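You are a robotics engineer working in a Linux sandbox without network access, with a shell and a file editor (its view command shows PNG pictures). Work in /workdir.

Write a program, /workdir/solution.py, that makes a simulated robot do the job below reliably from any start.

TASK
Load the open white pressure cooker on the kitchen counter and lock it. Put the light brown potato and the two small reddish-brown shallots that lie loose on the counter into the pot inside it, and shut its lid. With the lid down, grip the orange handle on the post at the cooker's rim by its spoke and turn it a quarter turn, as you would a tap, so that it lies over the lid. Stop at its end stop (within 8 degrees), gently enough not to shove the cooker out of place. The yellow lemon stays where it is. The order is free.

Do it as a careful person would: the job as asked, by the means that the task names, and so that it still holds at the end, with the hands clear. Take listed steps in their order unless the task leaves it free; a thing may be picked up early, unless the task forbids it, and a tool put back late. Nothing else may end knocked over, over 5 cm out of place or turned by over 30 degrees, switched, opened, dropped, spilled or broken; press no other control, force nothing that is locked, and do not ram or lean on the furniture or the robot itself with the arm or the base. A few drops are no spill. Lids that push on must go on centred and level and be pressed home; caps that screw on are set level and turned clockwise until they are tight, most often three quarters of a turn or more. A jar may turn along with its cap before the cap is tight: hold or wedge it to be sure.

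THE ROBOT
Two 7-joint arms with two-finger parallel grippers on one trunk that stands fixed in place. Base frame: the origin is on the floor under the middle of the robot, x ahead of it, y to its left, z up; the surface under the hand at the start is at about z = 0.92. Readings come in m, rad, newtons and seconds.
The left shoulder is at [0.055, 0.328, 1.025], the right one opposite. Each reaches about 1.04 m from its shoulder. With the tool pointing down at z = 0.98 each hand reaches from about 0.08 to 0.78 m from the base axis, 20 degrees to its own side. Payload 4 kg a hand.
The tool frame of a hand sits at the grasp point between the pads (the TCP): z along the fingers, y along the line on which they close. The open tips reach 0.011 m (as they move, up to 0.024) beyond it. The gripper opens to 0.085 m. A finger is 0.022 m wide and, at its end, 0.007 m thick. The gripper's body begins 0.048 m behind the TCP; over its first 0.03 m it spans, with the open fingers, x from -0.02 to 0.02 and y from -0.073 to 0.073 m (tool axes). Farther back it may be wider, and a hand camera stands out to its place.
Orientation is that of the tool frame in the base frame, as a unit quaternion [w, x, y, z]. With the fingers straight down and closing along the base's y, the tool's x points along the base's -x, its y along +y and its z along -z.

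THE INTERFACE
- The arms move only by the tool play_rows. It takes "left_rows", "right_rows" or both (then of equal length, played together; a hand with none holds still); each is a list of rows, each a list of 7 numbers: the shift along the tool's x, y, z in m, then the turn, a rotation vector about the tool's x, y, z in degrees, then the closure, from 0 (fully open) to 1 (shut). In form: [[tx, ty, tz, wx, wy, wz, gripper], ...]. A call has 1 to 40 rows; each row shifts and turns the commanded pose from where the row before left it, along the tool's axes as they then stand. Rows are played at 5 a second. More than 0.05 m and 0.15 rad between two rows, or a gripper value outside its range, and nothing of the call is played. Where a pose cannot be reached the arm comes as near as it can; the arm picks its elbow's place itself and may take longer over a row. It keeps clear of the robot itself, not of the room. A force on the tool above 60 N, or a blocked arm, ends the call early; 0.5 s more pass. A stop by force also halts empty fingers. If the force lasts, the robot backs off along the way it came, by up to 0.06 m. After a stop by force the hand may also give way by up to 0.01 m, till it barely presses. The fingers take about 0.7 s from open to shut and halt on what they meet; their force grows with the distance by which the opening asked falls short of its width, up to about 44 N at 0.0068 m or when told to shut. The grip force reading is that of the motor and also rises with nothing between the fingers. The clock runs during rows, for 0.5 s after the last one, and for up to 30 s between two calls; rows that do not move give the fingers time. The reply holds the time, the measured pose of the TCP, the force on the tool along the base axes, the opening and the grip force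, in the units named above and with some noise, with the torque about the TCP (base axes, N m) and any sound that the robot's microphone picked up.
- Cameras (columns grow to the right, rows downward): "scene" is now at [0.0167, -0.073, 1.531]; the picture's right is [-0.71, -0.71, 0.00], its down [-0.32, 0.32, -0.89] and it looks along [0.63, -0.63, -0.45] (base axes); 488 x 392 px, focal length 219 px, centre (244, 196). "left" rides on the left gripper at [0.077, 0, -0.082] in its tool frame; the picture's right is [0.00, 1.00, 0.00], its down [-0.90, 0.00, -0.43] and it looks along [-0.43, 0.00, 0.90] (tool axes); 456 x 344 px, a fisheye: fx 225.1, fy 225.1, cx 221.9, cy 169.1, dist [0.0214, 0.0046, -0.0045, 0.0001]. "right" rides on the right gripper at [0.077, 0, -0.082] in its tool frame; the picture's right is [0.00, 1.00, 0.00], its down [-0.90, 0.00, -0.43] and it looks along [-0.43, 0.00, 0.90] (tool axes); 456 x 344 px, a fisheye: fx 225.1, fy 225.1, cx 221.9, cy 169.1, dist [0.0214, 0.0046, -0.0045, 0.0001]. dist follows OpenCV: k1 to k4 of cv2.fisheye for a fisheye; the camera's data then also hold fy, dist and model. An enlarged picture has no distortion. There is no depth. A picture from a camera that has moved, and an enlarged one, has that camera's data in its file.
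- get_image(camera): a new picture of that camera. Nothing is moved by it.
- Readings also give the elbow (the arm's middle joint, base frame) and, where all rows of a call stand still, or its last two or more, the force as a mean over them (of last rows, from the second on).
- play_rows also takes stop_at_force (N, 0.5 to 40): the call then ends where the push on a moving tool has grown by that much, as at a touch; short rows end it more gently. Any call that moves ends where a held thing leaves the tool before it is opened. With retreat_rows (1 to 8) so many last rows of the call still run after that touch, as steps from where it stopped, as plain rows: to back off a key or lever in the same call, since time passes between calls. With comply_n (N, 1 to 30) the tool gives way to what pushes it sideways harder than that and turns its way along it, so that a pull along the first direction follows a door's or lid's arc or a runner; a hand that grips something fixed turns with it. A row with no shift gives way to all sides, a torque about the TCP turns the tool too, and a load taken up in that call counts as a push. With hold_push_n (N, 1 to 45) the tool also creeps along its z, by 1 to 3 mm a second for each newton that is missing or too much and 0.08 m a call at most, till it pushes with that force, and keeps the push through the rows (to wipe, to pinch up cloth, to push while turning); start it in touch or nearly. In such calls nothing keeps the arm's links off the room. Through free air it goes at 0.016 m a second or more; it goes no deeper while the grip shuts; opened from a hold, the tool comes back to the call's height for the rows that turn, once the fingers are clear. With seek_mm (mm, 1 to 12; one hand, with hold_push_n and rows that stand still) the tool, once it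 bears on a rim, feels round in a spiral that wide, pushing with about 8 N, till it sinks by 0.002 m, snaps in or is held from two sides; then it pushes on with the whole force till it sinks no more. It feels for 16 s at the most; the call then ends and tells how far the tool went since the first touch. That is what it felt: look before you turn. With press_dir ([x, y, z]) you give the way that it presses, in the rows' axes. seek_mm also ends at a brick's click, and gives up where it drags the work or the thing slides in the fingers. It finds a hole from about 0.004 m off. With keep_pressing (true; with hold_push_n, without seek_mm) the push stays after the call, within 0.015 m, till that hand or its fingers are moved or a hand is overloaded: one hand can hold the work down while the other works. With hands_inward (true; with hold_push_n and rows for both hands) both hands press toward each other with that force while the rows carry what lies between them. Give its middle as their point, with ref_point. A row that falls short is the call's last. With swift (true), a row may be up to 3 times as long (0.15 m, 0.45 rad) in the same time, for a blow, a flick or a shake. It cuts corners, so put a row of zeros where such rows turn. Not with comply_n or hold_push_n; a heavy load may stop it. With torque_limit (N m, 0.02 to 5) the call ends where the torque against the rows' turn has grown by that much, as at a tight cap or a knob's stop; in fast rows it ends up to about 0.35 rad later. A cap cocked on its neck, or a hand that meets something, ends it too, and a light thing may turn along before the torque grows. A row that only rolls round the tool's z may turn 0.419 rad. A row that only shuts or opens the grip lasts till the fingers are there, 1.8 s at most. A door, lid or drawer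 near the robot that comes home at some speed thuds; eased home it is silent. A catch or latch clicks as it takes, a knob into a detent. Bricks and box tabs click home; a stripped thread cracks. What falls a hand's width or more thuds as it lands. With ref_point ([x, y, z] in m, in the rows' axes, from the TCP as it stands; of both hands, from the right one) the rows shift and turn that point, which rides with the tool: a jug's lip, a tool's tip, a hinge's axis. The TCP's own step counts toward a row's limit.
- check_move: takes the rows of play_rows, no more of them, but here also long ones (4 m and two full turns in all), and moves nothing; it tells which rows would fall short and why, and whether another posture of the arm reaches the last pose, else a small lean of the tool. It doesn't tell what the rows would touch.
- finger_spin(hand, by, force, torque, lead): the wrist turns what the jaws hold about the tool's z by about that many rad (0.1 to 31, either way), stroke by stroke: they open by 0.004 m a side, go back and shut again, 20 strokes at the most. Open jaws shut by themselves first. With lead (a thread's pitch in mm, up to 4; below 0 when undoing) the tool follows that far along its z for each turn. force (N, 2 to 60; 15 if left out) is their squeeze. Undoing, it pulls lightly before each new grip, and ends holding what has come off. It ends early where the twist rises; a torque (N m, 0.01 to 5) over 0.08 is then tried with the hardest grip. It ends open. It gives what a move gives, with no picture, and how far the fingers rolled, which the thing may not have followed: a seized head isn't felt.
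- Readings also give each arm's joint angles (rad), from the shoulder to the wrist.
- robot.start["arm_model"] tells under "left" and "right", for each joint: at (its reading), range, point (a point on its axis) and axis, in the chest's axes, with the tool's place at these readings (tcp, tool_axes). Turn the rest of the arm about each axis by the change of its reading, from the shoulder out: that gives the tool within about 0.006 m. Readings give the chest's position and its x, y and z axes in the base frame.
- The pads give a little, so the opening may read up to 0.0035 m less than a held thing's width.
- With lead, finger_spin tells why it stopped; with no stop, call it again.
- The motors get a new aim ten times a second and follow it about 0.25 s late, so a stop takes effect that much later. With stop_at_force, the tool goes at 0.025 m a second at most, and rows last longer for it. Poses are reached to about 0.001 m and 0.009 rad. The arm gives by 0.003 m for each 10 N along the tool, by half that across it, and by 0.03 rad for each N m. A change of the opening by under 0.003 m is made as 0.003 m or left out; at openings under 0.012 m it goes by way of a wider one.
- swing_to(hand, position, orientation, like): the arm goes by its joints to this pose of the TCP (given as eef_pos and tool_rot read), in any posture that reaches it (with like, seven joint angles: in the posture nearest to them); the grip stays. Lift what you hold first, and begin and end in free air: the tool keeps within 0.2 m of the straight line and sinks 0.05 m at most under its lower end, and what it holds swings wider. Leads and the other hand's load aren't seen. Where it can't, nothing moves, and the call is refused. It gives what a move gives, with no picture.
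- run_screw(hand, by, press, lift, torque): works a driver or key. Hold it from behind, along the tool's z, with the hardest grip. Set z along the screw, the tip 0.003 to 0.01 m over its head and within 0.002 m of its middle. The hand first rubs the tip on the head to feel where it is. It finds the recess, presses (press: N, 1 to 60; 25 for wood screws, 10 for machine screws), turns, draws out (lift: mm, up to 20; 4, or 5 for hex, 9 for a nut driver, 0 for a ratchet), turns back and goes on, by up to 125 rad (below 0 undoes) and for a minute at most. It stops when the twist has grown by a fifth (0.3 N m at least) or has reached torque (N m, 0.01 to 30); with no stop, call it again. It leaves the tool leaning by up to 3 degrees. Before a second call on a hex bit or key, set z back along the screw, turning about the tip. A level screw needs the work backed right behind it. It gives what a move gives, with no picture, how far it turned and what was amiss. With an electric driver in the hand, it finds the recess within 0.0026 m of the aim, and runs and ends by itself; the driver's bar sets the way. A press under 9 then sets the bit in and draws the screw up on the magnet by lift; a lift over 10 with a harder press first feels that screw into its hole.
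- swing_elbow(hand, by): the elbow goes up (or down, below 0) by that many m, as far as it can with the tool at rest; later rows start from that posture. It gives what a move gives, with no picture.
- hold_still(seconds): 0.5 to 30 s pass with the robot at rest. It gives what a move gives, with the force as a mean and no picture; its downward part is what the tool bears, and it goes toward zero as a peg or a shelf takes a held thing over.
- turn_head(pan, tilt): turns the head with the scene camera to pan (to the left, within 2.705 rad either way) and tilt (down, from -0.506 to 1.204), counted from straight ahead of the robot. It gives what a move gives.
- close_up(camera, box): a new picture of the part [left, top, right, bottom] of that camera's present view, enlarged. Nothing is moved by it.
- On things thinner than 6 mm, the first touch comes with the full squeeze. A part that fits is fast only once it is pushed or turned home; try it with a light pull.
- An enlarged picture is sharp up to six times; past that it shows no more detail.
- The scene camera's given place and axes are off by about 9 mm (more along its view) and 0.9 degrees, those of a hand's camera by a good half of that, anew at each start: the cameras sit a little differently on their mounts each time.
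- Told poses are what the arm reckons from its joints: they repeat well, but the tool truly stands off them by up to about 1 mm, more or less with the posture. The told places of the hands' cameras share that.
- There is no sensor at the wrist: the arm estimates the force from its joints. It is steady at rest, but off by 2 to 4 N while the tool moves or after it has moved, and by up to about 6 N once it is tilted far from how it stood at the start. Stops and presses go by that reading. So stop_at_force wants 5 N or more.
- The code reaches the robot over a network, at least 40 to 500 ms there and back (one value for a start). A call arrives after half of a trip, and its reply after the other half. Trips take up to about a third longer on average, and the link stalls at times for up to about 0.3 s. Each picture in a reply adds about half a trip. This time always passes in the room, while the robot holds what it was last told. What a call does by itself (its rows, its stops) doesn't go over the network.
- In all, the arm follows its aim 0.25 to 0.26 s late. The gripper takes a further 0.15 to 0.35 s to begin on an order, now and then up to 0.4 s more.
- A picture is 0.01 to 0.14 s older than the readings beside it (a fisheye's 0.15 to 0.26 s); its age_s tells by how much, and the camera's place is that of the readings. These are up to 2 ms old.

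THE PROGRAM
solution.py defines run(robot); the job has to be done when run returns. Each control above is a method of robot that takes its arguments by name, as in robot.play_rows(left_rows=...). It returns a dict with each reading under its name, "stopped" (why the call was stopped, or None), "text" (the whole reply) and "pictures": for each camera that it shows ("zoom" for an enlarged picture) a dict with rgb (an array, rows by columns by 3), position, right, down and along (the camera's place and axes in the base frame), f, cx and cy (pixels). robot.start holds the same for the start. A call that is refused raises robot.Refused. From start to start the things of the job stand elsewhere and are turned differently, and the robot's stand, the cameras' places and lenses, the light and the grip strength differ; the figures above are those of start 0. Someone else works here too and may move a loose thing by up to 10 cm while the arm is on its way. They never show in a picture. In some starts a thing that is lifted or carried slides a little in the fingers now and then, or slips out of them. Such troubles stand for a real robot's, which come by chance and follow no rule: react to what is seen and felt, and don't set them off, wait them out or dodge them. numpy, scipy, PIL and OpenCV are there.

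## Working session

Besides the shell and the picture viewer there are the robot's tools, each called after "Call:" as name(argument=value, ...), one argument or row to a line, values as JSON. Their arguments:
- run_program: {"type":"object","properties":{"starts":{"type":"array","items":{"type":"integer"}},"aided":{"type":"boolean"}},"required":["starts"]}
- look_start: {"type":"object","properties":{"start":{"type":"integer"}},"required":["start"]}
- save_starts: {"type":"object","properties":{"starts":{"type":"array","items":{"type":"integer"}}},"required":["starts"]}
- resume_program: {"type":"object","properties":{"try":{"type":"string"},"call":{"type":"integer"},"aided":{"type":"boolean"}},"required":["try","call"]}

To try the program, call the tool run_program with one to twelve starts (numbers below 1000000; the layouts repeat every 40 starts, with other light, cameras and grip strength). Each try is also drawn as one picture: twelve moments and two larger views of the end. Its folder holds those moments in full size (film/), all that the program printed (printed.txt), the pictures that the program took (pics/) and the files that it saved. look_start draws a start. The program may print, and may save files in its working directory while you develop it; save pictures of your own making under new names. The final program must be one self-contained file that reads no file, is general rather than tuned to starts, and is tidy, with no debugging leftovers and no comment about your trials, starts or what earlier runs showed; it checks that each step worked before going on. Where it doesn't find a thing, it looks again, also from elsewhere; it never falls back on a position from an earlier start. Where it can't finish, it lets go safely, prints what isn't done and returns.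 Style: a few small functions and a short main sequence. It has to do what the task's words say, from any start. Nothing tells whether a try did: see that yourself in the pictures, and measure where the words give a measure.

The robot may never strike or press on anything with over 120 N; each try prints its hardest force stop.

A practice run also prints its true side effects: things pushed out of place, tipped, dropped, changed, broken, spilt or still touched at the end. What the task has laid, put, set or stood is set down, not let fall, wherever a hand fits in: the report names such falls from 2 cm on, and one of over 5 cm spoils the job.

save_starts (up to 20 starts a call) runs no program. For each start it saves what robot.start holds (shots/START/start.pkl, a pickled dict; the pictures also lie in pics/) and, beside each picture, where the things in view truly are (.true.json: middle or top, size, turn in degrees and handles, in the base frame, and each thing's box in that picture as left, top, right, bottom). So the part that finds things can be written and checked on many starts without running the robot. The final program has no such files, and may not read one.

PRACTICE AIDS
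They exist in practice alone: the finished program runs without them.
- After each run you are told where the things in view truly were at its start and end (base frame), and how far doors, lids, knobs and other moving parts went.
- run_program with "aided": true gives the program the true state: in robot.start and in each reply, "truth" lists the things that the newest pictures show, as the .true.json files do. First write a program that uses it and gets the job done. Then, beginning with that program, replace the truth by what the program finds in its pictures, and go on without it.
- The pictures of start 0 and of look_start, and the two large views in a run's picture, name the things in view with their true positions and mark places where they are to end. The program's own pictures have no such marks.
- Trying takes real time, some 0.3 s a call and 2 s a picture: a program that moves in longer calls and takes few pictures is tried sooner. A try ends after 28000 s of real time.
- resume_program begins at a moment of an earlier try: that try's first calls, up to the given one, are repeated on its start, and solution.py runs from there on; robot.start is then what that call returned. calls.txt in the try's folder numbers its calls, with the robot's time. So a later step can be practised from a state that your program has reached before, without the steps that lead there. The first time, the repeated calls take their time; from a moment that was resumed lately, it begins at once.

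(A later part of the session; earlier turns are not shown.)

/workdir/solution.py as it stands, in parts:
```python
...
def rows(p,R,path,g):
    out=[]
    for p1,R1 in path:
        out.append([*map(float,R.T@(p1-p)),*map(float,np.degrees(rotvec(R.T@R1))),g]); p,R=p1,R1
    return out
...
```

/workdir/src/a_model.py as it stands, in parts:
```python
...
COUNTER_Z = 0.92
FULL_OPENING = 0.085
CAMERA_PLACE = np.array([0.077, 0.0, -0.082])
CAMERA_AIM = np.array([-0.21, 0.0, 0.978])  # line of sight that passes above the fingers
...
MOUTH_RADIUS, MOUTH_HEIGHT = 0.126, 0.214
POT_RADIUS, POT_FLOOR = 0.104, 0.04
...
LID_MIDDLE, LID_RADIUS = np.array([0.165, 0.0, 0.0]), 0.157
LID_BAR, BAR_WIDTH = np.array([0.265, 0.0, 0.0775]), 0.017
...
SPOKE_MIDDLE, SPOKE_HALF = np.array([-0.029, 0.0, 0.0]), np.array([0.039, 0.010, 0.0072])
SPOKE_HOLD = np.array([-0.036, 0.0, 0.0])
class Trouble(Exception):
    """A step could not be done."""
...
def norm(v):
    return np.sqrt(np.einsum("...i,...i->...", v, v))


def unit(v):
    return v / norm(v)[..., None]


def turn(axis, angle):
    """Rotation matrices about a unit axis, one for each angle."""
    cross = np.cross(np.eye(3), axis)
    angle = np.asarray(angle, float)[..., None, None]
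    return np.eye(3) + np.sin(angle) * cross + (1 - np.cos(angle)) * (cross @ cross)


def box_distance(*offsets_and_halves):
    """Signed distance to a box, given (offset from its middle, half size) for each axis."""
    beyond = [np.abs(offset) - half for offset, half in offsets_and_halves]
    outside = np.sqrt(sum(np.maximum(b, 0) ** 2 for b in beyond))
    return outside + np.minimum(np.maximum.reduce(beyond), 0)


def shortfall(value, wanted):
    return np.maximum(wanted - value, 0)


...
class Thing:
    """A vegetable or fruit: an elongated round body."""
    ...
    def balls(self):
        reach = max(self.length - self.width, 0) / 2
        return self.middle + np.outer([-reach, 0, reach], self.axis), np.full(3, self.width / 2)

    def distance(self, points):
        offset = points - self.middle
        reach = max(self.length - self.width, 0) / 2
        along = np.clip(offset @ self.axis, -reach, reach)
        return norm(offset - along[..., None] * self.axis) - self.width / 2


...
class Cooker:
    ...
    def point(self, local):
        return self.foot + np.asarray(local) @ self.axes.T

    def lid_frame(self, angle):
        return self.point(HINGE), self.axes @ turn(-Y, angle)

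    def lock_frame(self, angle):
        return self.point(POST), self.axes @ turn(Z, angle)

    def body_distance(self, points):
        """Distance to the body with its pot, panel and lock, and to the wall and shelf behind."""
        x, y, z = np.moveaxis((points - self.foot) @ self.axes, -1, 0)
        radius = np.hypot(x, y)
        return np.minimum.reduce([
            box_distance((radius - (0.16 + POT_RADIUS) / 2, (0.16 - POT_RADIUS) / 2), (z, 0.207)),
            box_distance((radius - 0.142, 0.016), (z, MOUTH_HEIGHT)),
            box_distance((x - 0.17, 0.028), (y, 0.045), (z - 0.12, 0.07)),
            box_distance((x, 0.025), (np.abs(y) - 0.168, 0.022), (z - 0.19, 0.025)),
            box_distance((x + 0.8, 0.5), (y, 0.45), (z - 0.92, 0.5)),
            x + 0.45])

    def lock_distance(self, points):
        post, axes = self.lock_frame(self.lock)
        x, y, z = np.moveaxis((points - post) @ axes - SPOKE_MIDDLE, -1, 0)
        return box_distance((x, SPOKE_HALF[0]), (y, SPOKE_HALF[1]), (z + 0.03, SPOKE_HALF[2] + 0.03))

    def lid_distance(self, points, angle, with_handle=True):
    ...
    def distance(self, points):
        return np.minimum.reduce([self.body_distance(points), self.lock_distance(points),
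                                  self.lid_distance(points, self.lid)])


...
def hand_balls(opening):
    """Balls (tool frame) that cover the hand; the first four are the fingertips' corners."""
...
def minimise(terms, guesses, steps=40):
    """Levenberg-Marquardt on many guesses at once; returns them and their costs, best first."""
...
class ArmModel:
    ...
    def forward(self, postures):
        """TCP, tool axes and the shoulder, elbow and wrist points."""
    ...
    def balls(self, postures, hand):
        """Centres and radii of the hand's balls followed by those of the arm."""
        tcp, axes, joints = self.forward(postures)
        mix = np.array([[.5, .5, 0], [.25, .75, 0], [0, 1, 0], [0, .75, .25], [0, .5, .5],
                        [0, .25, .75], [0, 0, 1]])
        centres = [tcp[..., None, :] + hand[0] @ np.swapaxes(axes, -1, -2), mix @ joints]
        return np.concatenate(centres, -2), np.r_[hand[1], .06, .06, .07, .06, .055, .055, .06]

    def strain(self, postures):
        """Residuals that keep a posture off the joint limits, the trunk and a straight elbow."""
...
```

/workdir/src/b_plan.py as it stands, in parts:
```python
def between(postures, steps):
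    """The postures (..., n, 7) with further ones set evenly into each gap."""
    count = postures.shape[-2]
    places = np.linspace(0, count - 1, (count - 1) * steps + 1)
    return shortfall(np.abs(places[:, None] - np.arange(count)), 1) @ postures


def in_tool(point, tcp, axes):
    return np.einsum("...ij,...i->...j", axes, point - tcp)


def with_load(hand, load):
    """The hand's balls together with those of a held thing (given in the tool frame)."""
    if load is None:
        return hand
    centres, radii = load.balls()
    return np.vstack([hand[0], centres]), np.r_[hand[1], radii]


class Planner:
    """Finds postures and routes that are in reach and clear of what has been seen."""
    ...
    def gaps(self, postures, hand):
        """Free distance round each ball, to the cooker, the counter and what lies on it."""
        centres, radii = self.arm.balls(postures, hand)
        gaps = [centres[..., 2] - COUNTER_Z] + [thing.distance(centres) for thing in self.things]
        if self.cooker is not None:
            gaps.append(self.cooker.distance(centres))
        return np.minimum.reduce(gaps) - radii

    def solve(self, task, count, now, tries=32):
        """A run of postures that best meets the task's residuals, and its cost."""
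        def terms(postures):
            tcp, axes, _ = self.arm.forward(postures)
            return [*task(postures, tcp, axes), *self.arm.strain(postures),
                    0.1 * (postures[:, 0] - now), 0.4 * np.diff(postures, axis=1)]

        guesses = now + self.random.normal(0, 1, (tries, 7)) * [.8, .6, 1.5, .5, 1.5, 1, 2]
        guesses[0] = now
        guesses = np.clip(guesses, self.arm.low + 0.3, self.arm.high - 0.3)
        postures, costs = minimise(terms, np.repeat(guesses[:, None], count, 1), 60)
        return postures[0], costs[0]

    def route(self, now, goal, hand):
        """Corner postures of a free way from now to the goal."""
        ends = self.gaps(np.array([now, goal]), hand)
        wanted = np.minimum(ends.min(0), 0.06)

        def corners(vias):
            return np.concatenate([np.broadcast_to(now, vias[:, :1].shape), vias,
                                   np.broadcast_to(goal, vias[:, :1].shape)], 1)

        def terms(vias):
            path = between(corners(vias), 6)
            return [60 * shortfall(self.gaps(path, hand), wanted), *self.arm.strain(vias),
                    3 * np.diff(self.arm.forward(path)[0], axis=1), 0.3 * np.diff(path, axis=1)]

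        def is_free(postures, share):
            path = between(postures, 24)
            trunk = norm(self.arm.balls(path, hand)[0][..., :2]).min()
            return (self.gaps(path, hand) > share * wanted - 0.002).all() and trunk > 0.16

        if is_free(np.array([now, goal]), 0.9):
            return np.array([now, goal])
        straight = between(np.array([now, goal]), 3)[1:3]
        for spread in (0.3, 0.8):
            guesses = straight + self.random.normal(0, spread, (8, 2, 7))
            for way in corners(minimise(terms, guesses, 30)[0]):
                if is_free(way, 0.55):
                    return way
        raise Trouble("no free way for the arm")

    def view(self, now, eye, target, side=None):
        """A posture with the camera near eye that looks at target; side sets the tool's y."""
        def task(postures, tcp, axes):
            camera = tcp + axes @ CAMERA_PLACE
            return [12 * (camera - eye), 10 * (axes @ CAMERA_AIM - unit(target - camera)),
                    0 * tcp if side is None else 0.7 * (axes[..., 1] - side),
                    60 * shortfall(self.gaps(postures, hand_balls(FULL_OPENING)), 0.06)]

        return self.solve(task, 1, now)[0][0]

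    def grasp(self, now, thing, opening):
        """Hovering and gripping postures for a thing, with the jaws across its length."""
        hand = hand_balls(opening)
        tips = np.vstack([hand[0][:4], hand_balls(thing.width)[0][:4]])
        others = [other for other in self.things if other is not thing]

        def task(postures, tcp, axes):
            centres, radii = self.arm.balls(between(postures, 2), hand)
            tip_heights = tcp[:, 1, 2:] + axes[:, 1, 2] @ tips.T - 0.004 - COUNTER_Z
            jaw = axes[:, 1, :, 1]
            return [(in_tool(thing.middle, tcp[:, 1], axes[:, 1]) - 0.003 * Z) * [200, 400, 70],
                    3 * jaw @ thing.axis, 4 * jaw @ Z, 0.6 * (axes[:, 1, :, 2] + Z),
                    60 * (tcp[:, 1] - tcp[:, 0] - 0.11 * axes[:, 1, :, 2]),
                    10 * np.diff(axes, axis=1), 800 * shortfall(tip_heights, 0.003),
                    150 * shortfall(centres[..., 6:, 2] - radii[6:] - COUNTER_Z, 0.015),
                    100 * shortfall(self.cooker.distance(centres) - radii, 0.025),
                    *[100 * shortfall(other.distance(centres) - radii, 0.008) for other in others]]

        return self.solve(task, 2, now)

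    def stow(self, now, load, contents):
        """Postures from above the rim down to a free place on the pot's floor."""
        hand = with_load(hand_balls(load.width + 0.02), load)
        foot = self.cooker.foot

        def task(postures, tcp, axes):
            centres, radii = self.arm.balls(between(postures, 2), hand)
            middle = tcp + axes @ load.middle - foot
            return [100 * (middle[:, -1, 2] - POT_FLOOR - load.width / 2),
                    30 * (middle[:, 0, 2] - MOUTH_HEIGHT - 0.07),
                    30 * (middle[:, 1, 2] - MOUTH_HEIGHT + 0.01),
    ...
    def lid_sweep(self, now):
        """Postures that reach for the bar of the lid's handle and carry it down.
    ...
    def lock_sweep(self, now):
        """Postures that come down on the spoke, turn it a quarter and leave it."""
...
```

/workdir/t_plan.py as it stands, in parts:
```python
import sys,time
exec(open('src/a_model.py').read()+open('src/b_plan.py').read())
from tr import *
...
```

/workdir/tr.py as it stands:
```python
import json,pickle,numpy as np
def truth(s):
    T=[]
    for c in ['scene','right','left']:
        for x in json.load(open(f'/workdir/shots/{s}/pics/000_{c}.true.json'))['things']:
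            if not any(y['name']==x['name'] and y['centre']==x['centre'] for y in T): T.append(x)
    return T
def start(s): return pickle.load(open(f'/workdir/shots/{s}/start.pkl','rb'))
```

```bash
cd /workdir; python3 - <<'E'
s=open('src/a_model.py').read()
s=s.replace("""            box_distance((x - 0.17, 0.028), (y, 0.045), (z - 0.12, 0.07)),
""","""            box_distance((x - 0.16, 0.016), (y, 0.045), (z - 0.12, 0.07)),
            box_distance((x - 0.18, 0.018), (y, 0.018), (z - 0.125, 0.018)),
""")
open('src/a_model.py','w').write(s)
E
cat >> t_plan.py <<'E'
    C=P.cooker; loc=lambda p:(p-C.foot)@C.axes
    if sys.argv[1]=='s':
        contents=[]
        for t in [P.things[i] for i in (1,2,0)]:
            Q,c=P.grasp(now,t,min(t.width+0.03,0.085)); tcp,ax,j=P.arm.forward(Q[1])
            load=Thing(t.kind,in_tool(t.middle,tcp,ax),t.axis@ax,t.length,t.width)
            t0=time.time(); S,c=P.stow(Q[0],load,contents); tcp,ax,j=P.arm.forward(S); t1=time.time()
            hand=with_load(hand_balls(t.width+.02),load); ce,ra=P.arm.balls(between(S,8),hand)
            new=Thing(t.kind,tcp[-1]+ax[-1]@load.middle,unit(ax[-1]@load.axis*[1,1,0]),t.length,t.width)
            g2=min([(o.distance(ce)-ra).min() for o in contents]+[1]); contents.append(new)
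            P.things=[o for o in P.things if o is not t]+[None] if 0 else P.things
            w=P.route(Q[0],S[0],with_load(hand_balls(t.width),load))
            print(s,t.kind,'c%.1f gap %.3f %.3f'%(c,(C.distance(ce)-ra).min(),g2),loc(new.middle)*100,'tilt',np.degrees(np.arccos(-ax[:,2,2])).round(),'camaz %.0f'%np.degrees(np.arctan2(*(ax[-1][:,0]@C.axes)[1::-1])),'objtilt %.0f'%np.degrees(np.arcsin(ax[-1][2]@load.axis)),S[0],'%.1fs'%(t1-t0),len(w),'%.1fs'%(time.time()-t1))
    if sys.argv[1]=='l':
        t0=time.time(); S,c=P.lid_sweep(now); tcp,ax,j=P.arm.forward(S)
        ang=C.lid*np.array([1,1,.5,0,0]); g=np.swapaxes(C.lid_frame(ang)[1],-1,-2)@ax
        print(s,'lid c%.1f'%c,'%.1fs'%(time.time()-t0),'z',g[1,:,2],g[3,:,2],'x',g[1,:,0],'y',g[1,:,1],g[3,:,1],'\n   ',S[0],S[3],len(P.route(now,S[0],hand_balls(0.045))))
        C.lid=0;t0=time.time(); S2,c=P.lock_sweep(S[-1]); tcp,ax,j=P.arm.forward(S2)
        g=np.swapaxes(C.lock_frame(np.radians([0,0,45,90,90]))[1],-1,-2)@ax
        print(s,'lock c%.1f'%c,'%.1fs'%(time.time()-t0),'z',g[1,:,2],g[2,:,2],g[3,:,2],'x',g[1,:,0],'\n   ',S2[0],S2[3],len(P.route(S[-1],S2[0],hand_balls(0.045))))
E
export OMP_NUM_THREADS=1 OPENBLAS_NUM_THREADS=1; (python3 t_plan.py s 0 1 2 3 5 29 > /tmp/a.txt 2>&1 & python3 t_plan.py l 0 1 2 3 5 29 > /tmp/b.txt 2>&1; wait); cat /tmp/a.txt /tmp/b.txt
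```

```text
0 shallot c0.4 gap 0.020 1.000 [ 0.04 -0.65  5.56] tilt [46. 36. 23. 13.] camaz -83 objtilt -12 [ 0.29  0.81  1.88  1.33 -1.14  1.2   0.63] 2.5s 4 2.0s
0 shallot c1.8 gap 0.015 -0.004 [ 2.17 -5.29  5.8 ] tilt [68. 53. 40. 31.] camaz -90 objtilt -30 [ 0.34  0.78  1.79  1.76 -1.87  1.04  2.48] 3.5s 4 2.4s
0 potato c1.2 gap 0.015 -0.003 [-4.94 -0.92  6.91] tilt [41. 33. 29. 31.] camaz -162 objtilt -13 [-0.48  0.58 -0.29  0.81  0.84  1.53 -1.48] 3.7s 4 2.2s
1 shallot c0.4 gap 0.020 1.000 [0.02 1.1  5.56] tilt [34. 24. 12.  5.] camaz -109 objtilt -7 [-0.32  0.68  0.43  0.53  0.14  1.53  0.13] 3.2s 4 2.1s
1 shallot c0.5 gap 0.021 0.007 [ 2.71 -4.35  5.6 ] tilt [35. 27. 19. 16.] camaz 135 objtilt 14 [-0.27  0.74  0.86  0.51 -0.42  1.42 -1.52] 3.5s 4 2.1s
1 potato c1.4 gap 0.014 -0.004 [-4.12 -3.27  6.82] tilt [36. 27. 18. 20.] camaz 38 objtilt -31 [-0.35  0.74  0.61  0.48 -0.02  1.51  1.99] 2.9s 4 1.9s
2 shallot c114.3 gap -0.040 1.000 [5.17 6.47 6.4 ] tilt [77. 70. 67. 76.] camaz 149 objtilt 3 [0.49 0.69 1.02 1.42 0.91 0.45 2.43] 2.5s 4 1.6s
2 shallot c0.4 gap 0.021 0.045 [-0.74 -0.69  5.61] tilt [42. 31. 22. 17.] camaz -148 objtilt -6 [-0.07  0.79  0.86  0.48 -0.18  1.42 -1.99] 3.5s 4 1.9s
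2 potato c1.0 gap 0.018 0.003 [ 2.34 -4.69  6.73] tilt [39. 30. 20. 18.] camaz 125 objtilt 54 [-0.13  0.78  0.83  0.48 -0.33  1.36 -1.89] 3.1s 4 1.9s
3 shallot c0.3 gap 0.021 1.000 [ 1.47 -0.77  5.56] tilt [32. 22. 12.  4.] camaz 159 objtilt -2 [-0.21  0.61  0.4   0.64  0.09  1.47 -1.73] 2.7s 4 1.6s
3 shallot c0.4 gap 0.020 0.007 [ 0.34 -5.46  5.62] tilt [36. 28. 21. 19.] camaz 107 objtilt 17 [-0.04  0.77  1.27  0.61 -0.57  1.48 -2.55] 2.4s 4 1.6s
3 potato c1.0 gap 0.016 -0.002 [-4.82 -0.49  6.87] tilt [38. 34. 31. 31.] camaz -162 objtilt -6 [-0.1   0.73  0.81  0.57  0.02  1.59 -0.57] 2.5s 4 1.5s
5 shallot c70.9 gap -0.042 1.000 [7.15 3.81 5.42] tilt [ 64.  45.  71. 104.] camaz 119 objtilt -10 [0.17 0.57 0.22 1.12 1.02 1.36 2.59] 2.3s 4 1.7s
5 shallot c106.4 gap -0.046 0.003 [2.65 8.28 5.78] tilt [77. 56. 62. 90.] camaz -16 objtilt 78 [ 0.52  0.47  1.02  1.72 -1.47 -0.27  2.24] 2.4s 4 1.6s
5 potato c0.3 gap 0.022 0.054 [-2.58 -2.36  6.71] tilt [40. 31. 27. 26.] camaz -149 objtilt 13 [-0.28  0.64 -0.13  0.68  0.68  1.45 -1.63] 2.3s 4 1.5s
29 shallot c23.4 gap -0.015 1.000 [-1.02 -2.14  5.59] tilt [70. 74. 49. 22.] camaz 162 objtilt -21 [ 0.5   0.8   1.94  1.78 -1.92  1.36  0.5 ] 2.2s 4 1.5s
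29 shallot c0.6 gap 0.018 0.000 [1.9  1.77 5.6 ] tilt [36. 24. 14.  3.] camaz -138 objtilt 0 [-0.14  0.77  0.95  0.48 -0.31  1.53 -0.99] 2.3s 4 1.6s
29 potato c4.3 gap 0.010 -0.010 [ 2.52 -5.02  7.63] tilt [41. 40. 38. 33.] camaz -58 objtilt -20 [ 0.08  0.58  1.11  1.04  2.62 -1.06 -2.62] 2.5s 4 1.9s
0 lid c1.9 2.8s z [-0.43 -0.79 -0.44] [-0.42 -0.78 -0.45] x [ 0.55 -0.62  0.56] y [-0.71  0.    0.7 ] [-0.73 -0.    0.68] 
    [ 1.45 -0.35  1.95  0.6   0.19  1.43 -0.19] [ 2.56 -0.55  2.29  1.24  1.51  1.47 -0.71] 2
0 lock c2.7 2.9s z [-0.04 -0.09 -0.99] [-0.11 -0.06 -0.99] [-0.16 -0.03 -0.99] x [-1.    0.    0.04] 
    [ 2.14 -0.29  2.62  0.83  0.2   1.89 -1.76] [ 2.18 -0.37  2.58  0.93  0.22  1.72 -0.29] 4
1 lid c2.0 3.7s z [-0.4  -0.81 -0.43] [-0.4  -0.8  -0.44] x [ 0.55 -0.59  0.59] y [-0.73  0.    0.69] [-0.74 -0.    0.67] 
    [-0.67  0.42  1.21  0.51 -1.27  1.59  0.11] [ 0.46  0.91  1.62  1.13 -0.42  0.89  0.26] 4
1 lock c3.5 3.3s z [-0.09 -0.12 -0.99] [-0.16 -0.07 -0.98] [-0.21 -0.03 -0.98] x [-1.    0.01  0.09] 
    [-0.48  0.38  0.28  0.68 -0.04  1.89 -1.65] [-0.61  0.45  0.01  0.77  0.    1.71 -0.17] 4
Traceback (most recent call last):
  File "/workdir/t_plan.py", line 41, in <module>
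    print(s,'lid c%.1f'%c,'%.1fs'%(time.time()-t0),'z',g[1,:,2],g[3,:,2],'x',g[1,:,0],'y',g[1,:,1],g[3,:,1],'\n   ',S[0],S[3],len(P.route(now,S[0],hand_balls(0.045))))
                                                                                                                                  ~~~~~~~^^^^^^^^^^^^^^^^^^^^^^^^^^^^
  File "<string>", line 294, in route
Trouble: no free way for the arm
```

```bash
cd /workdir; python3 - <<'E'
s=open('src/b_plan.py').read()
old=s[s.index("    def solve("):s.index("    def route(")]
new='''    def solve(self, aims, hindrances, count, now, tries=32):
        """A run of postures, and its cost: first for the aims alone, then clear of hindrances."""
        def free_terms(postures):
            tcp, axes, _ = self.arm.forward(postures)
            return [*aims(tcp, axes), *self.arm.strain(postures),
                    0.1 * (postures[:, 0] - now), 0.4 * np.diff(postures, axis=1)]

        def terms(postures):
            return free_terms(postures) + hindrances(postures)

        guesses = now + self.random.normal(0, 1, (tries, 7)) * [.8, .6, 1.5, .5, 1.5, 1, 2]
        guesses[0] = now
        guesses = np.clip(guesses, self.arm.low + 0.3, self.arm.high - 0.3)
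        guesses = minimise(free_terms, np.repeat(guesses[:, None], count, 1), 14)[0]
        postures, costs = minimise(terms, guesses, 60)
        return postures[0], costs[0]

'''
s=s.replace(old,new)
old=s[s.index("    def view("):]
new='''    def view(self, now, eye, target, side=None):
        """A posture with the camera near eye that looks at target; side sets the tool's y."""
        def aims(tcp, axes):
            camera = tcp + axes @ CAMERA_PLACE
            roll = [] if side is None else [0.7 * (axes[..., 1] - side)]
            return [12 * (camera - eye), 10 * (axes @ CAMERA_AIM - unit(target - camera)), *roll]

        def hindrances(postures):
            return [60 * shortfall(self.gaps(postures, hand_balls(FULL_OPENING)), 0.06)]

        return self.solve(aims, hindrances, 1, now)[0][0]

    def grasp(self, now, thing, opening):
        """Hovering and gripping postures for a thing, with the jaws across its length."""
        hand = hand_balls(opening)
        tips = np.vstack([hand[0][:4], hand_balls(thing.width)[0][:4]])
        others = [other for other in self.things if other is not thing]

        def aims(tcp, axes):
            jaw, along = axes[:, 1, :, 1], axes[:, 1, :, 2]
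            tip_heights = tcp[:, 1, 2:] + axes[:, 1, 2] @ tips.T - 0.004 - COUNTER_Z
            return [(in_tool(thing.middle, tcp[:, 1], axes[:, 1]) - 0.003 * Z) * [200, 400, 70],
                    3 * jaw @ thing.axis, 4 * jaw @ Z, 0.6 * (along + Z),
                    60 * (tcp[:, 1] - tcp[:, 0] - 0.11 * along), 10 * np.diff(axes, axis=1),
                    800 * shortfall(tip_heights, 0.003)]

        def hindrances(postures):
            centres, radii = self.arm.balls(between(postures, 2), hand)
            return [150 * shortfall(centres[..., 6:, 2] - radii[6:] - COUNTER_Z, 0.015),
                    100 * shortfall(self.cooker.distance(centres) - radii, 0.02),
                    *[100 * shortfall(other.distance(centres) - radii, 0.008) for other in others]]

        return self.solve(aims, hindrances, 2, now, tries=48)

    def stow(self, now, load, contents):
        """Postures from above the rim down to a free place on the pot's floor.

        Small things go to the side, to leave the middle for the large one.
        """
        hand = with_load(hand_balls(load.width + 0.02), load)
        heights = [MOUTH_HEIGHT + 0.07, MOUTH_HEIGHT - 0.01, POT_FLOOR + 0.08,
                   POT_FLOOR + load.width / 2]
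        aside = 0.065 if load.kind == "shallot" else 0.0

        def aims(tcp, axes):
            middle = tcp + axes @ load.middle - self.cooker.foot
            off_centre = norm(middle[..., :2])
            return [(middle[..., 2] - heights) * [30, 30, 30, 100],
                    100 * shortfall(-off_centre[:, 1:], -0.065), 25 * shortfall(off_centre[:, -1], aside),
                    0.7 * (axes[:, -1, :, 2] + Z), 0.7 * axes[:, -1, 2] @ load.axis,
                    4 * np.diff(tcp, axis=1), 6 * np.diff(tcp[:, 2:, :2], axis=1)]

        def hindrances(postures):
            centres, radii = self.arm.balls(between(postures, 2), hand)
            return [70 * shortfall(self.cooker.distance(centres) - radii, 0.02),
                    *[60 * shortfall(thing.distance(centres[:, -2:]) - radii, 0.008)
                      for thing in contents]]

        return self.solve(aims, hindrances, 4, now, tries=24)

    def lid_sweep(self, now):
        """Postures that reach for the bar of the lid's handle, carry it down and leave it."""
        angles = self.cooker.lid * np.array([1, 1, 0.5, 0, 0])
        hinge, frames = self.cooker.lid_frame(angles)
        depth = np.array([0.07, 0.006, 0.006, 0.006, 0.07])[:, None] * Z
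        hand = hand_balls(0.045)

        def aims(tcp, axes):
            grip = np.swapaxes(frames, -1, -2) @ axes
            return [200 * (in_tool(hinge + frames @ LID_BAR, tcp, axes) - depth),
                    15 * grip[..., 1, 1], 6 * np.diff(grip, axis=1),
                    0.5 * (grip[..., 2] + Z), 6 * shortfall(-np.abs(grip[..., 1, 2]), -0.8)]

        def hindrances(postures):
            centres, radii = self.arm.balls(postures, hand)
            lid = np.stack([self.cooker.lid_distance(centres[:, i], angle, with_handle=False)
                            for i, angle in enumerate(angles)], 1)
            rest = np.minimum(self.cooker.body_distance(centres), self.cooker.lock_distance(centres))
            return [100 * shortfall(lid - radii, 0.01), 60 * shortfall(rest - radii, 0.04)]

        return self.solve(aims, hindrances, 5, now, tries=24)

    def lock_sweep(self, now):
        """Postures that come down on the spoke, turn it to its stop and leave it."""
        angles = self.cooker.lock + (np.pi / 2 - self.cooker.lock) * np.array([0, 0, 0.5, 1, 1])
        post, frames = self.cooker.lock_frame(angles)
        depth = np.array([0.07, 0.019, 0.019, 0.019, 0.07])[:, None] * Z
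        hand = hand_balls(0.045)

        def aims(tcp, axes):
            grip = np.swapaxes(frames, -1, -2) @ axes
            return [200 * (in_tool(post + frames @ SPOKE_HOLD, tcp, axes) - depth),
                    15 * grip[..., 0, 1], 4 * grip[..., 2, 1], 2 * (grip[..., 2] + Z),
                    3 * np.diff(grip, axis=1)]

        def hindrances(postures):
            return [60 * shortfall(self.gaps(postures, hand)[..., 8:], 0.02)]

        return self.solve(aims, hindrances, 5, now, tries=24)
'''
s=s.replace(old,new)
open('src/b_plan.py','w').write(s)
s=open('t_plan.py').read()
s=s.replace("len(P.route(now,S[0],hand_balls(0.045))))","P.gaps(S[0],hand_balls(.045)).min(),P.gaps(now,hand_balls(.045)).min())").replace(",S[0],'%.1fs'%(t1-t0),len(w),'%.1fs'%(time.time()-t1))",",'%.1fs'%(t1-t0))").replace("            w=P.route(","            #w=P.route(")
open('t_plan.py','w').write(s)
E
export OMP_NUM_THREADS=1 OPENBLAS_NUM_THREADS=1; (python3 t_plan.py s 0 1 2 3 5 29 > /tmp/a.txt 2>&1 & python3 t_plan.py l 2 3 5 29 > /tmp/b.txt 2>&1; wait); cat /tmp/a.txt /tmp/b.txt
```

```text
0 shallot c0.5 gap 0.019 1.000 [ 3.11 -4.78  5.56] tilt [46. 36. 25. 19.] camaz 144 objtilt 14 4.0s
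0 shallot c0.7 gap 0.018 0.023 [-4.43 -2.34  5.63] tilt [47. 39. 32. 29.] camaz 158 objtilt 24 3.9s
0 potato c0.3 gap 0.019 0.008 [0.91 1.76 6.71] tilt [26. 18.  8.  3.] camaz -115 objtilt 15 4.7s
1 shallot c0.5 gap 0.019 1.000 [ 3.64 -4.08  5.56] tilt [35. 26. 17. 17.] camaz 154 objtilt -13 3.7s
1 shallot c0.5 gap 0.018 0.047 [-5.42  1.42  5.61] tilt [35. 28. 24. 21.] camaz -44 objtilt -11 4.7s
1 potato c0.4 gap 0.018 0.006 [0.96 1.96 6.72] tilt [28. 21. 11.  2.] camaz -114 objtilt -9 5.3s
2 shallot c0.5 gap 0.019 1.000 [ 4.15 -3.73  5.56] tilt [45. 36. 27. 22.] camaz 173 objtilt -12 4.3s
2 shallot c0.5 gap 0.019 0.041 [-5.51 -1.4   5.61] tilt [38. 30. 24. 21.] camaz -13 objtilt 23 5.1s
2 potato c0.6 gap 0.019 0.005 [0.96 1.05 6.71] tilt [36. 26. 16.  7.] camaz -105 objtilt 41 4.0s
3 shallot c0.5 gap 0.019 1.000 [ 3.73 -4.29  5.56] tilt [35. 28. 21. 19.] camaz 151 objtilt 15 4.4s
3 shallot c0.6 gap 0.018 0.008 [-2.19 -5.    5.65] tilt [41. 35. 30. 30.] camaz -141 objtilt 9 3.6s
3 potato c0.4 gap 0.018 0.007 [-0.27  2.06  6.71] tilt [26. 21. 10.  3.] camaz -77 objtilt 22 3.4s
5 shallot c0.4 gap 0.020 1.000 [-5.07 -2.59  5.56] tilt [39. 30. 23. 18.] camaz 8 objtilt 15 3.5s
5 shallot c0.5 gap 0.019 0.027 [ 3.01 -4.66  5.61] tilt [36. 28. 20. 16.] camaz 139 objtilt 16 4.3s
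5 potato c0.5 gap 0.017 0.007 [-0.01  1.89  6.71] tilt [29. 22. 11.  4.] camaz -88 objtilt 37 4.4s
29 shallot c0.4 gap 0.019 1.000 [ 2.94 -4.88  5.56] tilt [44. 35. 25. 20.] camaz 144 objtilt 7 3.9s
29 shallot c0.5 gap 0.019 0.028 [-5.12 -2.18  5.61] tilt [37. 30. 22. 18.] camaz 3 objtilt 14 4.5s
29 potato c0.6 gap 0.019 0.005 [0.24 1.5  6.71] tilt [42. 31. 16.  5.] camaz -99 objtilt -43 4.1s
2 lid c1.8 5.0s z [-0.41 -0.8  -0.43] [-0.4  -0.8  -0.45] x [ 0.55 -0.59  0.59] y [-0.73  0.    0.68] [-0.74 -0.    0.67] 
    [-0.37  0.37  1.1   0.57 -0.94  1.45 -0.04] [ 0.37  0.92  1.33  0.77 -0.11  1.13 -0.06] 0.02209762028443789 -0.07762163851933511
2 lock c4.1 5.0s z [-0.03 -0.13 -0.99] [-0.14 -0.1  -0.99] [-0.22 -0.05 -0.97] x [-1.    0.    0.03] 
    [-0.42  0.43  0.14  0.62 -0.05  1.89 -1.84] [-0.43  0.52  0.01  0.65  0.02  1.75 -0.35] 4
3 lid c1.8 4.5s z [-0.41 -0.81 -0.43] [-0.4  -0.8  -0.45] x [ 0.55 -0.59  0.59] y [-0.73  0.    0.68] [-0.74 -0.    0.67] 
    [-0.2   0.29  1.42  0.77 -1.04  1.5   0.14] [ 0.6   0.91  1.63  1.15 -0.32  0.96  0.14] 0.022101753710173852 -0.04965618264773419
3 lock c2.7 5.7s z [-0.04 -0.09 -1.  ] [-0.11 -0.06 -0.99] [-0.17 -0.03 -0.98] x [-1.    0.    0.04] 
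    [-0.4   0.31  0.24  0.8  -0.05  1.89 -1.75] [-0.48  0.37  0.02  0.88  0.01  1.72 -0.28] 4
5 lid c1.8 4.3s z [-0.41 -0.8  -0.43] [-0.41 -0.8  -0.45] x [ 0.55 -0.6   0.59] y [-0.73  0.    0.68] [-0.74 -0.    0.67] 
    [-0.02  0.26  1.37  0.78 -0.86  1.42  0.03] [ 0.56  0.91  1.49  0.97 -0.17  1.08 -0.01] 0.022208940578057765 -0.07736667557791564
5 lock c3.0 7.2s z [-0.01 -0.09 -1.  ] [-0.1  -0.07 -0.99] [-0.17 -0.04 -0.98] x [-1.    0.    0.01] 
    [-0.37  0.33  0.16  0.76 -0.06  1.89 -1.86] [-0.39  0.42  0.01  0.81  0.02  1.74 -0.38] 4
29 lid c1.8 5.4s z [-0.4  -0.81 -0.43] [-0.4  -0.8  -0.45] x [ 0.55 -0.59  0.59] y [-0.73  0.    0.68] [-0.74 -0.    0.67] 
    [-0.5   0.39  1.18  0.57 -1.11  1.51  0.05] [ 0.44  0.91  1.5   0.98 -0.27  0.99  0.09] 0.02198865852981159 -0.049909133559338625
29 lock c3.6 6.0s z [-0.06 -0.12 -0.99] [-0.15 -0.08 -0.99] [-0.21 -0.04 -0.98] x [-1.    0.01  0.06] 
    [-0.45  0.41  0.21  0.66 -0.05  1.89 -1.74] [-0.52  0.48  0.    0.72  0.01  1.73 -0.26] 4
```

```bash
cd /workdir; cat > t_col.py <<'E'
from tr import *; from dev import *
tiles={'potato':[],'shallot':[],'lemon':[]}
for s in range(40):
    st=start(s)
    for c in ('right',):
        p=st['pictures'][c]; im=p['rgb']
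        for t in json.load(open(f'shots/{s}/pics/000_{c}.true.json'))['things']:
            if t['name'] in tiles and 'box' in t:
                l,u,r,b=t['box']; x,y=(l+r)//2,(u+b)//2
                if 28<x<428 and 28<y<300: tiles[t['name']].append(im[y-28:y+28,x-28:x+28])
al=tiles['potato']+tiles['lemon']+tiles['shallot']; print({k:len(v) for k,v in tiles.items()})
al+= [al[0]*0]*(-len(al)%16)
Image.fromarray(np.vstack([np.hstack(al[i:i+16]) for i in range(0,len(al),16)])).resize((16*56*3//2,len(al)//16*56*3//2),Image.LANCZOS).save('view/m.png')
E
python3 t_col.py
```

```text
{'potato': 6, 'shallot': 62, 'lemon': 30}
```

View /workdir/view/m.png

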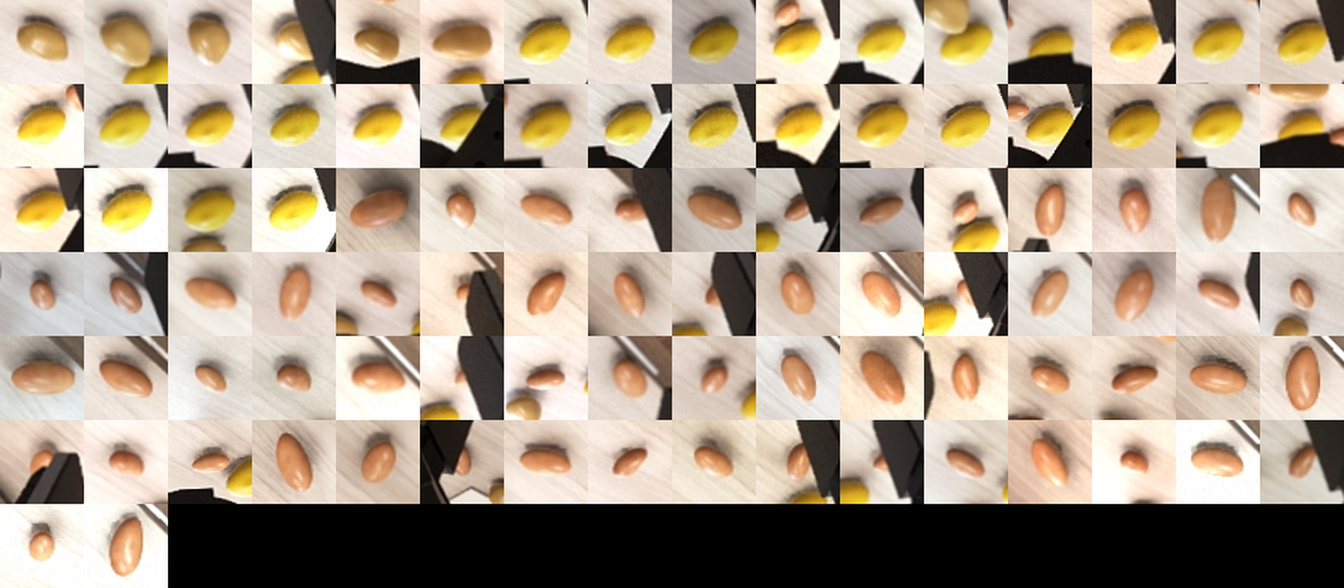

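```bash
cd /workdir; cat > src/c_see.py <<'E'


# ---------------------------------------------------------------- seeing

class View:
    """A picture with its camera; mount corrects the told place (3) and axes (3) of the camera."""

    def __init__(self, picture, mount):
        self.picture, self.rgb = picture, picture["rgb"]
        told = np.array([picture["right"], picture["down"], picture["along"]]).T
        self.place = picture["position"] + told @ mount[:3]
        self.axes = told @ Rotation.from_rotvec(mount[3:]).as_matrix()
        self.focal, self.centre = picture["f"], np.array([picture["cx"], picture["cy"]])
        self.dist = picture.get("dist")

    def stretch(self, angle):
        """Distance from the picture's centre, in focal lengths, per radian off the axis."""
        return np.polyval([*self.dist[::-1], 1], angle ** 2)

    def pixels(self, points):
        local = (points - self.place) @ self.axes
        off = np.maximum(norm(local[..., :2]), 1e-9)
        angle = np.arctan2(off, local[..., 2])
        spread = np.tan(np.minimum(angle, 1.5)) if self.dist is None else angle * self.stretch(angle)
        return self.centre + self.focal * local[..., :2] * (spread / off)[..., None]

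    def rays(self, pixels):
        flat = (pixels - self.centre) / self.focal
        spread = np.maximum(norm(flat), 1e-9)
        angle = np.arctan(spread) if self.dist is None else spread / self.stretch(spread)
        sideways = flat * (np.sin(angle) / spread)[..., None]
        return np.concatenate([sideways, np.cos(angle)[..., None]], -1) @ self.axes.T

    def on_level(self, pixels, height):
        rays = self.rays(pixels)
        return self.place + rays * ((height - self.place[2]) / np.minimum(rays[..., 2:], -1e-3))

    def brightness(self):
        """The darkest channel, scaled so that the picture's whites are near 1."""
        darkest = self.rgb.min(2).astype(float)
        return darkest / np.percentile(darkest, 90)

    def orangeness(self):
        red, green, blue = np.moveaxis(self.rgb.astype(float), -1, 0)
        return np.minimum((red - blue) / 0.62, (red - green) / 0.25) / (red + 15)


def sample(image, pixels, outside=np.nan):
    return map_coordinates(image, [pixels[..., 1], pixels[..., 0]], order=1, cval=outside)


def circle(count):
    angles = np.arange(count) * 2 * np.pi / count
    return np.stack([np.cos(angles), np.sin(angles), 0 * angles], -1)


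def spoke_points(cooker, lock):
    """Points along the spoke, for one or several angles of the lock."""
    post, axes = cooker.lock_frame(lock)
    along = SPOKE_MIDDLE + np.outer(np.linspace(-0.9, 0.9, 9), SPOKE_HALF * X)
    return post + along @ np.swapaxes(axes, -1, -2)


def spot_cooker(view):
    """The cooker as a dark disc in a white ring with an orange spoke beside it, or None."""
    cell, height = 0.004, COUNTER_Z + MOUTH_HEIGHT
    xs, ys = np.meshgrid(np.arange(0, 1.3, cell), np.arange(-1.2, 0.8, cell))
    level = np.stack([xs, ys, np.full_like(xs, height)], -1)
    bright = np.clip(sample(view.brightness(), view.pixels(level), 0.45), 0.25, 0.65)
    radius = np.hypot(*np.mgrid[-40:41, -40:41]) * cell
    inner, outer = (cv2.filter2D(bright, -1, ring / ring.sum()) for ring in
                    [(radius > 0.08) & (radius < 0.121), (radius > 0.131) & (radius < 0.147)])
    contrast = (outer - inner) / 0.4
    if contrast.max() < 0.6:
        return None
    foot = level.reshape(-1, 3)[contrast.argmax()] - MOUTH_HEIGHT * Z
    choices = [Cooker(foot, yaw) for yaw in np.radians(np.arange(-180, 180))]
    spokes = view.pixels(np.array([spoke_points(choice, 0.0) for choice in choices]))
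    scores = sample(np.minimum(view.orangeness(), 1.2), spokes, 0).mean(1)
    return choices[scores.argmax()] if scores.max() > 0.85 else None


def mouth_edge(view, cooker, span):
    """Pixels of the dark-to-white edge within span (m) of where the mouth is expected."""
    radii = MOUTH_RADIUS + np.linspace(-span, span, 41)
    pixels = view.pixels(cooker.foot + MOUTH_HEIGHT * Z + circle(72)[:, None] * radii[:, None])
    edge = []
    for line, values in zip(pixels, sample(view.brightness(), pixels)):
        dark, white = values[:8].mean(), np.sort(values[20:])[-4]
        if np.isfinite(values).all() and dark < 0.25 and white > 0.6:
            level = (dark + white) / 2
            i = 8 + np.argmax(values[8:] > level)
            share = np.clip((level - values[i - 1]) / (values[i] - values[i - 1] + 1e-9), 0, 1)
            edge.append(line[i - 1] + share * (line[i] - line[i - 1]))
    return np.reshape(edge, (-1, 2))


def spoke_patch(view, cooker):
    """Pixels of the orange patch at the lock."""
    count, labels = cv2.connectedComponents((view.orangeness() > 0.85).astype(np.uint8))
    expected = view.pixels(spoke_points(cooker, cooker.lock + np.linspace(-0.3, 0.3, 5)))
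    hits = map_coordinates(labels, [expected[..., 1].ravel(), expected[..., 0].ravel()], order=0)
    if not hits.any():
        return np.zeros((0, 2))
    return np.argwhere(labels == np.bincount(hits[hits > 0]).argmax())[:, ::-1]


def outline_errors(view, cooker, edge, patch):
    """Misfit (mm) of the mouth's edge and of the spoke's outline."""
    offsets = view.on_level(edge, cooker.foot[2] + MOUTH_HEIGHT) - cooker.foot
    errors = [norm(offsets[:, :2]) - MOUTH_RADIUS]
    if len(patch) > 30:
        post, axes = cooker.lock_frame(cooker.lock)
        signs = np.mgrid[-1:2:2, -1:2:2, -1:2:2].reshape(3, -1).T
        corners = view.pixels(post + (SPOKE_MIDDLE + signs * (SPOKE_HALF - 0.003)) @ axes.T)
        ways = circle(16)[:, :2].T
        beyond = (patch @ ways).max(0) + 0.4 - (corners @ ways).max(0)
        errors.append(beyond * norm(post - view.place) / view.focal - 0.003)
    return 1000 * np.concatenate(errors)


def fit_cooker(pictures, cooker, mount, freedom, mount_freedom=0.0):
    """Adjust the cooker, and the camera's mount if free, to enlarged pictures.

    freedom holds how far x, y, z, yaw and the lock's angle may be off. Also returns
    whether enough of the outline was found and fits.
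    """
    scales = np.r_[freedom, mount_freedom * np.repeat([0.004, 0.007], 3)]

    def adjusted(shift):
        d = shift * scales
        return Cooker(cooker.foot + d[:3], cooker.yaw + d[3], cooker.lid, cooker.lock + d[4]), mount + d[5:]

    def errors(shift):
        guess, guess_mount = adjusted(shift)
        return np.concatenate([0.5 * shift] + [outline_errors(View(picture, guess_mount), guess, *marks)
                                               for picture, marks in zip(pictures, found)])

    shift = np.zeros(len(scales))
    for span in (0.02, 0.012, 0.007):
        guess, guess_mount = adjusted(shift)
        views = [View(picture, guess_mount) for picture in pictures]
        found = [(mouth_edge(view, guess, span)[:None if cooker.lid else 0], spoke_patch(view, guess))
                 for view in views]
        fit = least_squares(errors, shift, loss="cauchy", f_scale=span * 60)
        shift = fit.x
    fitting = np.sum(np.abs(fit.fun[len(scales):]) < 1.5)
    return *adjusted(shift), fitting >= len(pictures) * (35 if cooker.lid else 11)


def lid_angle(view, cooker):
    """The angle at which the lid's dark band and white edge show best, and their contrast."""
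    angles = np.radians(np.arange(-4, 90, 0.25))
    hinge, axes = cooker.lid_frame(angles)
    outward = circle(72) @ np.swapaxes(axes, -1, -2)
    rim = (hinge + axes @ LID_MIDDLE)[:, None] + (LID_RADIUS - 0.001) * outward
    facing = shortfall(-np.sum(outward * unit(view.place - rim), -1), -0.3)
    bright = np.clip(view.brightness(), 0.2, 0.7)
    white, dark = (sum(sample(bright, view.pixels(rim + rise * axes[:, None, :, 2]), 0.45)
                       for rise in rises) for rises in [(0.002, 0.008), (-0.002, -0.008)])
    contrast = np.sum(facing * (white - dark), 1) / (facing.sum(1) + 0.5)
    return angles[contrast.argmax()], contrast.max()
E
cat > src/e_move.py <<'E'


# ---------------------------------------------------------------- moving

class Arm:
    """The right arm and its camera."""

    def __init__(self, robot):
        self.robot, self.state = robot, robot.start
        self.plan = Planner(robot.start)
        self.mount = np.zeros(6)
        self.closure = 0.0

    @property
    def posture(self):
        return np.array(self.state["right_joint angles"])

    @property
    def opening(self):
        return self.state["right_grip_width"]

    @property
    def pose(self):
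        axes = Rotation.from_quat(np.roll(self.state["right_tool_rot"], -1)).as_matrix()
        return np.array(self.state["right_eef_pos"]), axes

    def poses(self, postures):
        return list(zip(*self.plan.arm.forward(np.array(postures))[:2]))

    def play(self, rows, **options):
        """Play rows; returns why they were stopped, or None."""
        for first in range(0, len(rows), 40):
            batch = [[*map(float, row), self.closure] for row in rows[first:first + 40]]
            self.state = self.robot.play_rows(right_rows=batch, **options)
            if self.state["stopped"]:
                break
        return self.state["stopped"]

    def open_to(self, opening):
        self.closure = float(np.clip(1 - opening / FULL_OPENING, 0, 1))
        self.play(np.zeros((2, 6)))

    def follow(self, poses, step=0.015, **options):
        """Move the tool in straight lines through the poses."""
        (place, axes), rows = self.pose, []
        for goal, goal_axes in poses:
            twist = Rotation.from_matrix(axes.T @ goal_axes).as_rotvec()
            count = int(max(norm(goal - place), 0.2 * norm(twist)) / step) + 1
            for _ in range(count):
                rows.append(np.r_[(goal - place) @ axes / count, np.degrees(twist) / count])
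                axes = axes @ Rotation.from_rotvec(twist / count).as_matrix()
            place = goal
        return self.play(rows, **options)

    def swing(self, start, goal, splits=3):
        """Go by the joints, in steps that are short enough to be accepted."""
        place, axes = self.poses([goal])[0]
        if np.abs(goal - start).max() < 0.8:
            try:
                self.state = self.robot.swing_to(
                    hand="right", position=place.tolist(), like=goal.tolist(),
                    orientation=np.roll(Rotation.from_matrix(axes).as_quat(), 1).tolist())
                return self.state["stopped"]
            except self.robot.Refused as refusal:
                splits -= 1
                if not splits:
                    raise Trouble(f"the arm cannot go there ({refusal})")
        half = (start + goal) / 2
        return self.swing(start, half, splits) or self.swing(half, goal, splits)

    def travel(self, goal, load=None):
        """Take a free route to a posture; returns why it was stopped, or None."""
        way = self.plan.route(self.posture, goal, with_load(hand_balls(self.opening), load))
        for start, end in zip(way, way[1:]):
            if self.swing(start, end):
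                break
        return self.state["stopped"]

    def look_from(self, eye, target, side=None):
        self.travel(self.plan.view(self.posture, eye, target, side))
        return self.view()

    def view(self):
        self.state = self.robot.hold_still(seconds=0.5)
        return View(self.robot.get_image(camera="right")["pictures"]["right"], self.mount)

    def enlarge(self, view, middle, radius):
        """An enlarged picture of what lies within radius of a point."""
        half = view.focal * np.arctan(radius / norm(middle - view.place))
        limit = np.array(view.rgb.shape[1::-1])
        centre = np.clip(view.pixels(middle), 20, limit - 20)
        box = np.r_[np.maximum(centre - half, 0), np.minimum(centre + half, limit)]
        return self.robot.close_up(camera="right", box=box.astype(int).tolist())["pictures"]["zoom"]
E
cat > src/f_job.py <<'E'


# ---------------------------------------------------------------- the job

def find_cooker(arm):
    """Look round from above the hand's starting place until the cooker shows."""
    home, heading = arm.pose[0], arm.robot.start["head pan, tilt"][0]
    for rise, aside in [(0.25, 0), (0.32, 0.5), (0.32, -0.4), (0.4, 0), (0.25, 1.0)]:
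        target = turn(Z, heading + aside) @ (0.9 * X) + (COUNTER_Z + MOUTH_HEIGHT) * Z
        cooker = spot_cooker(arm.look_from(home + rise * Z + 0.05 * Y, target))
        if cooker is not None:
            return cooker
    raise Trouble("the cooker was not found")


def measure_cooker(arm):
    """Fix the cooker's place, its lid's angle and the camera's mount from several sides."""
    cooker = arm.plan.cooker = find_cooker(arm)
    cooker.lid = np.radians(65)
    mouth = cooker.point(MOUTH_HEIGHT * Z + 0.03 * Y)
    pictures = []
    for eye, side in [((0.05, 0.36, 0.5), (1, 0, 0)), ((0.2, 0.2, 0.45), (0, 0, 1)),
                      ((0.1, 0.24, 0.42), (-1, 0, 0)), ((0.08, 0.28, 0.5), (0, 0, -1))]:
        view = arm.look_from(cooker.point(eye), mouth, cooker.axes @ side)
        pictures.append(arm.enlarge(view, mouth, 0.19))
    return pictures
E
cat > src/z_collect.py <<'E'
def run(robot):
    import time
    np.set_printoptions(precision=4,suppress=True,linewidth=200)
    arm=Arm(robot)
    pictures=measure_cooker(arm)
    c0=arm.plan.cooker
    c,m,ok=fit_cooker(pictures,c0,arm.mount,[0.02,0.02,0.005,0.1,0.0],1.0)
    print('coarse',c0.foot,np.degrees(c0.yaw),'fit',c.foot,np.degrees(c.yaw),m,ok)
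    arm.plan.cooker=c; arm.mount=m
    v=arm.look_from(c.point((0.02,0.42,0.45)),c.point((-0.05,0,0.3)))
    print('lid',lid_angle(v,c), lid_angle(View(arm.enlarge(v,c.point((-0.05,0,0.33)),0.22),m),c))
    for t in [(0.1,0.3,0),(0.42,0.18,0)]:
        t=c.point(t); back=unit((np.array([0.06,-0.33,0])-t)*[1,1,0])
        v=arm.look_from(t+0.42*Z+0.06*back,t); print(v.place-t,v.axes[:,2],arm.posture,arm.state['clock'])
E
cat > mk.sh <<'E'
cd /workdir; cat src/a_model.py src/b_plan.py src/c_see.py $(ls src/d_*.py 2>/dev/null) src/e_move.py src/f_job.py $1 > solution.py
E
sh mk.sh src/z_collect.py
```

```text
(no output)
```

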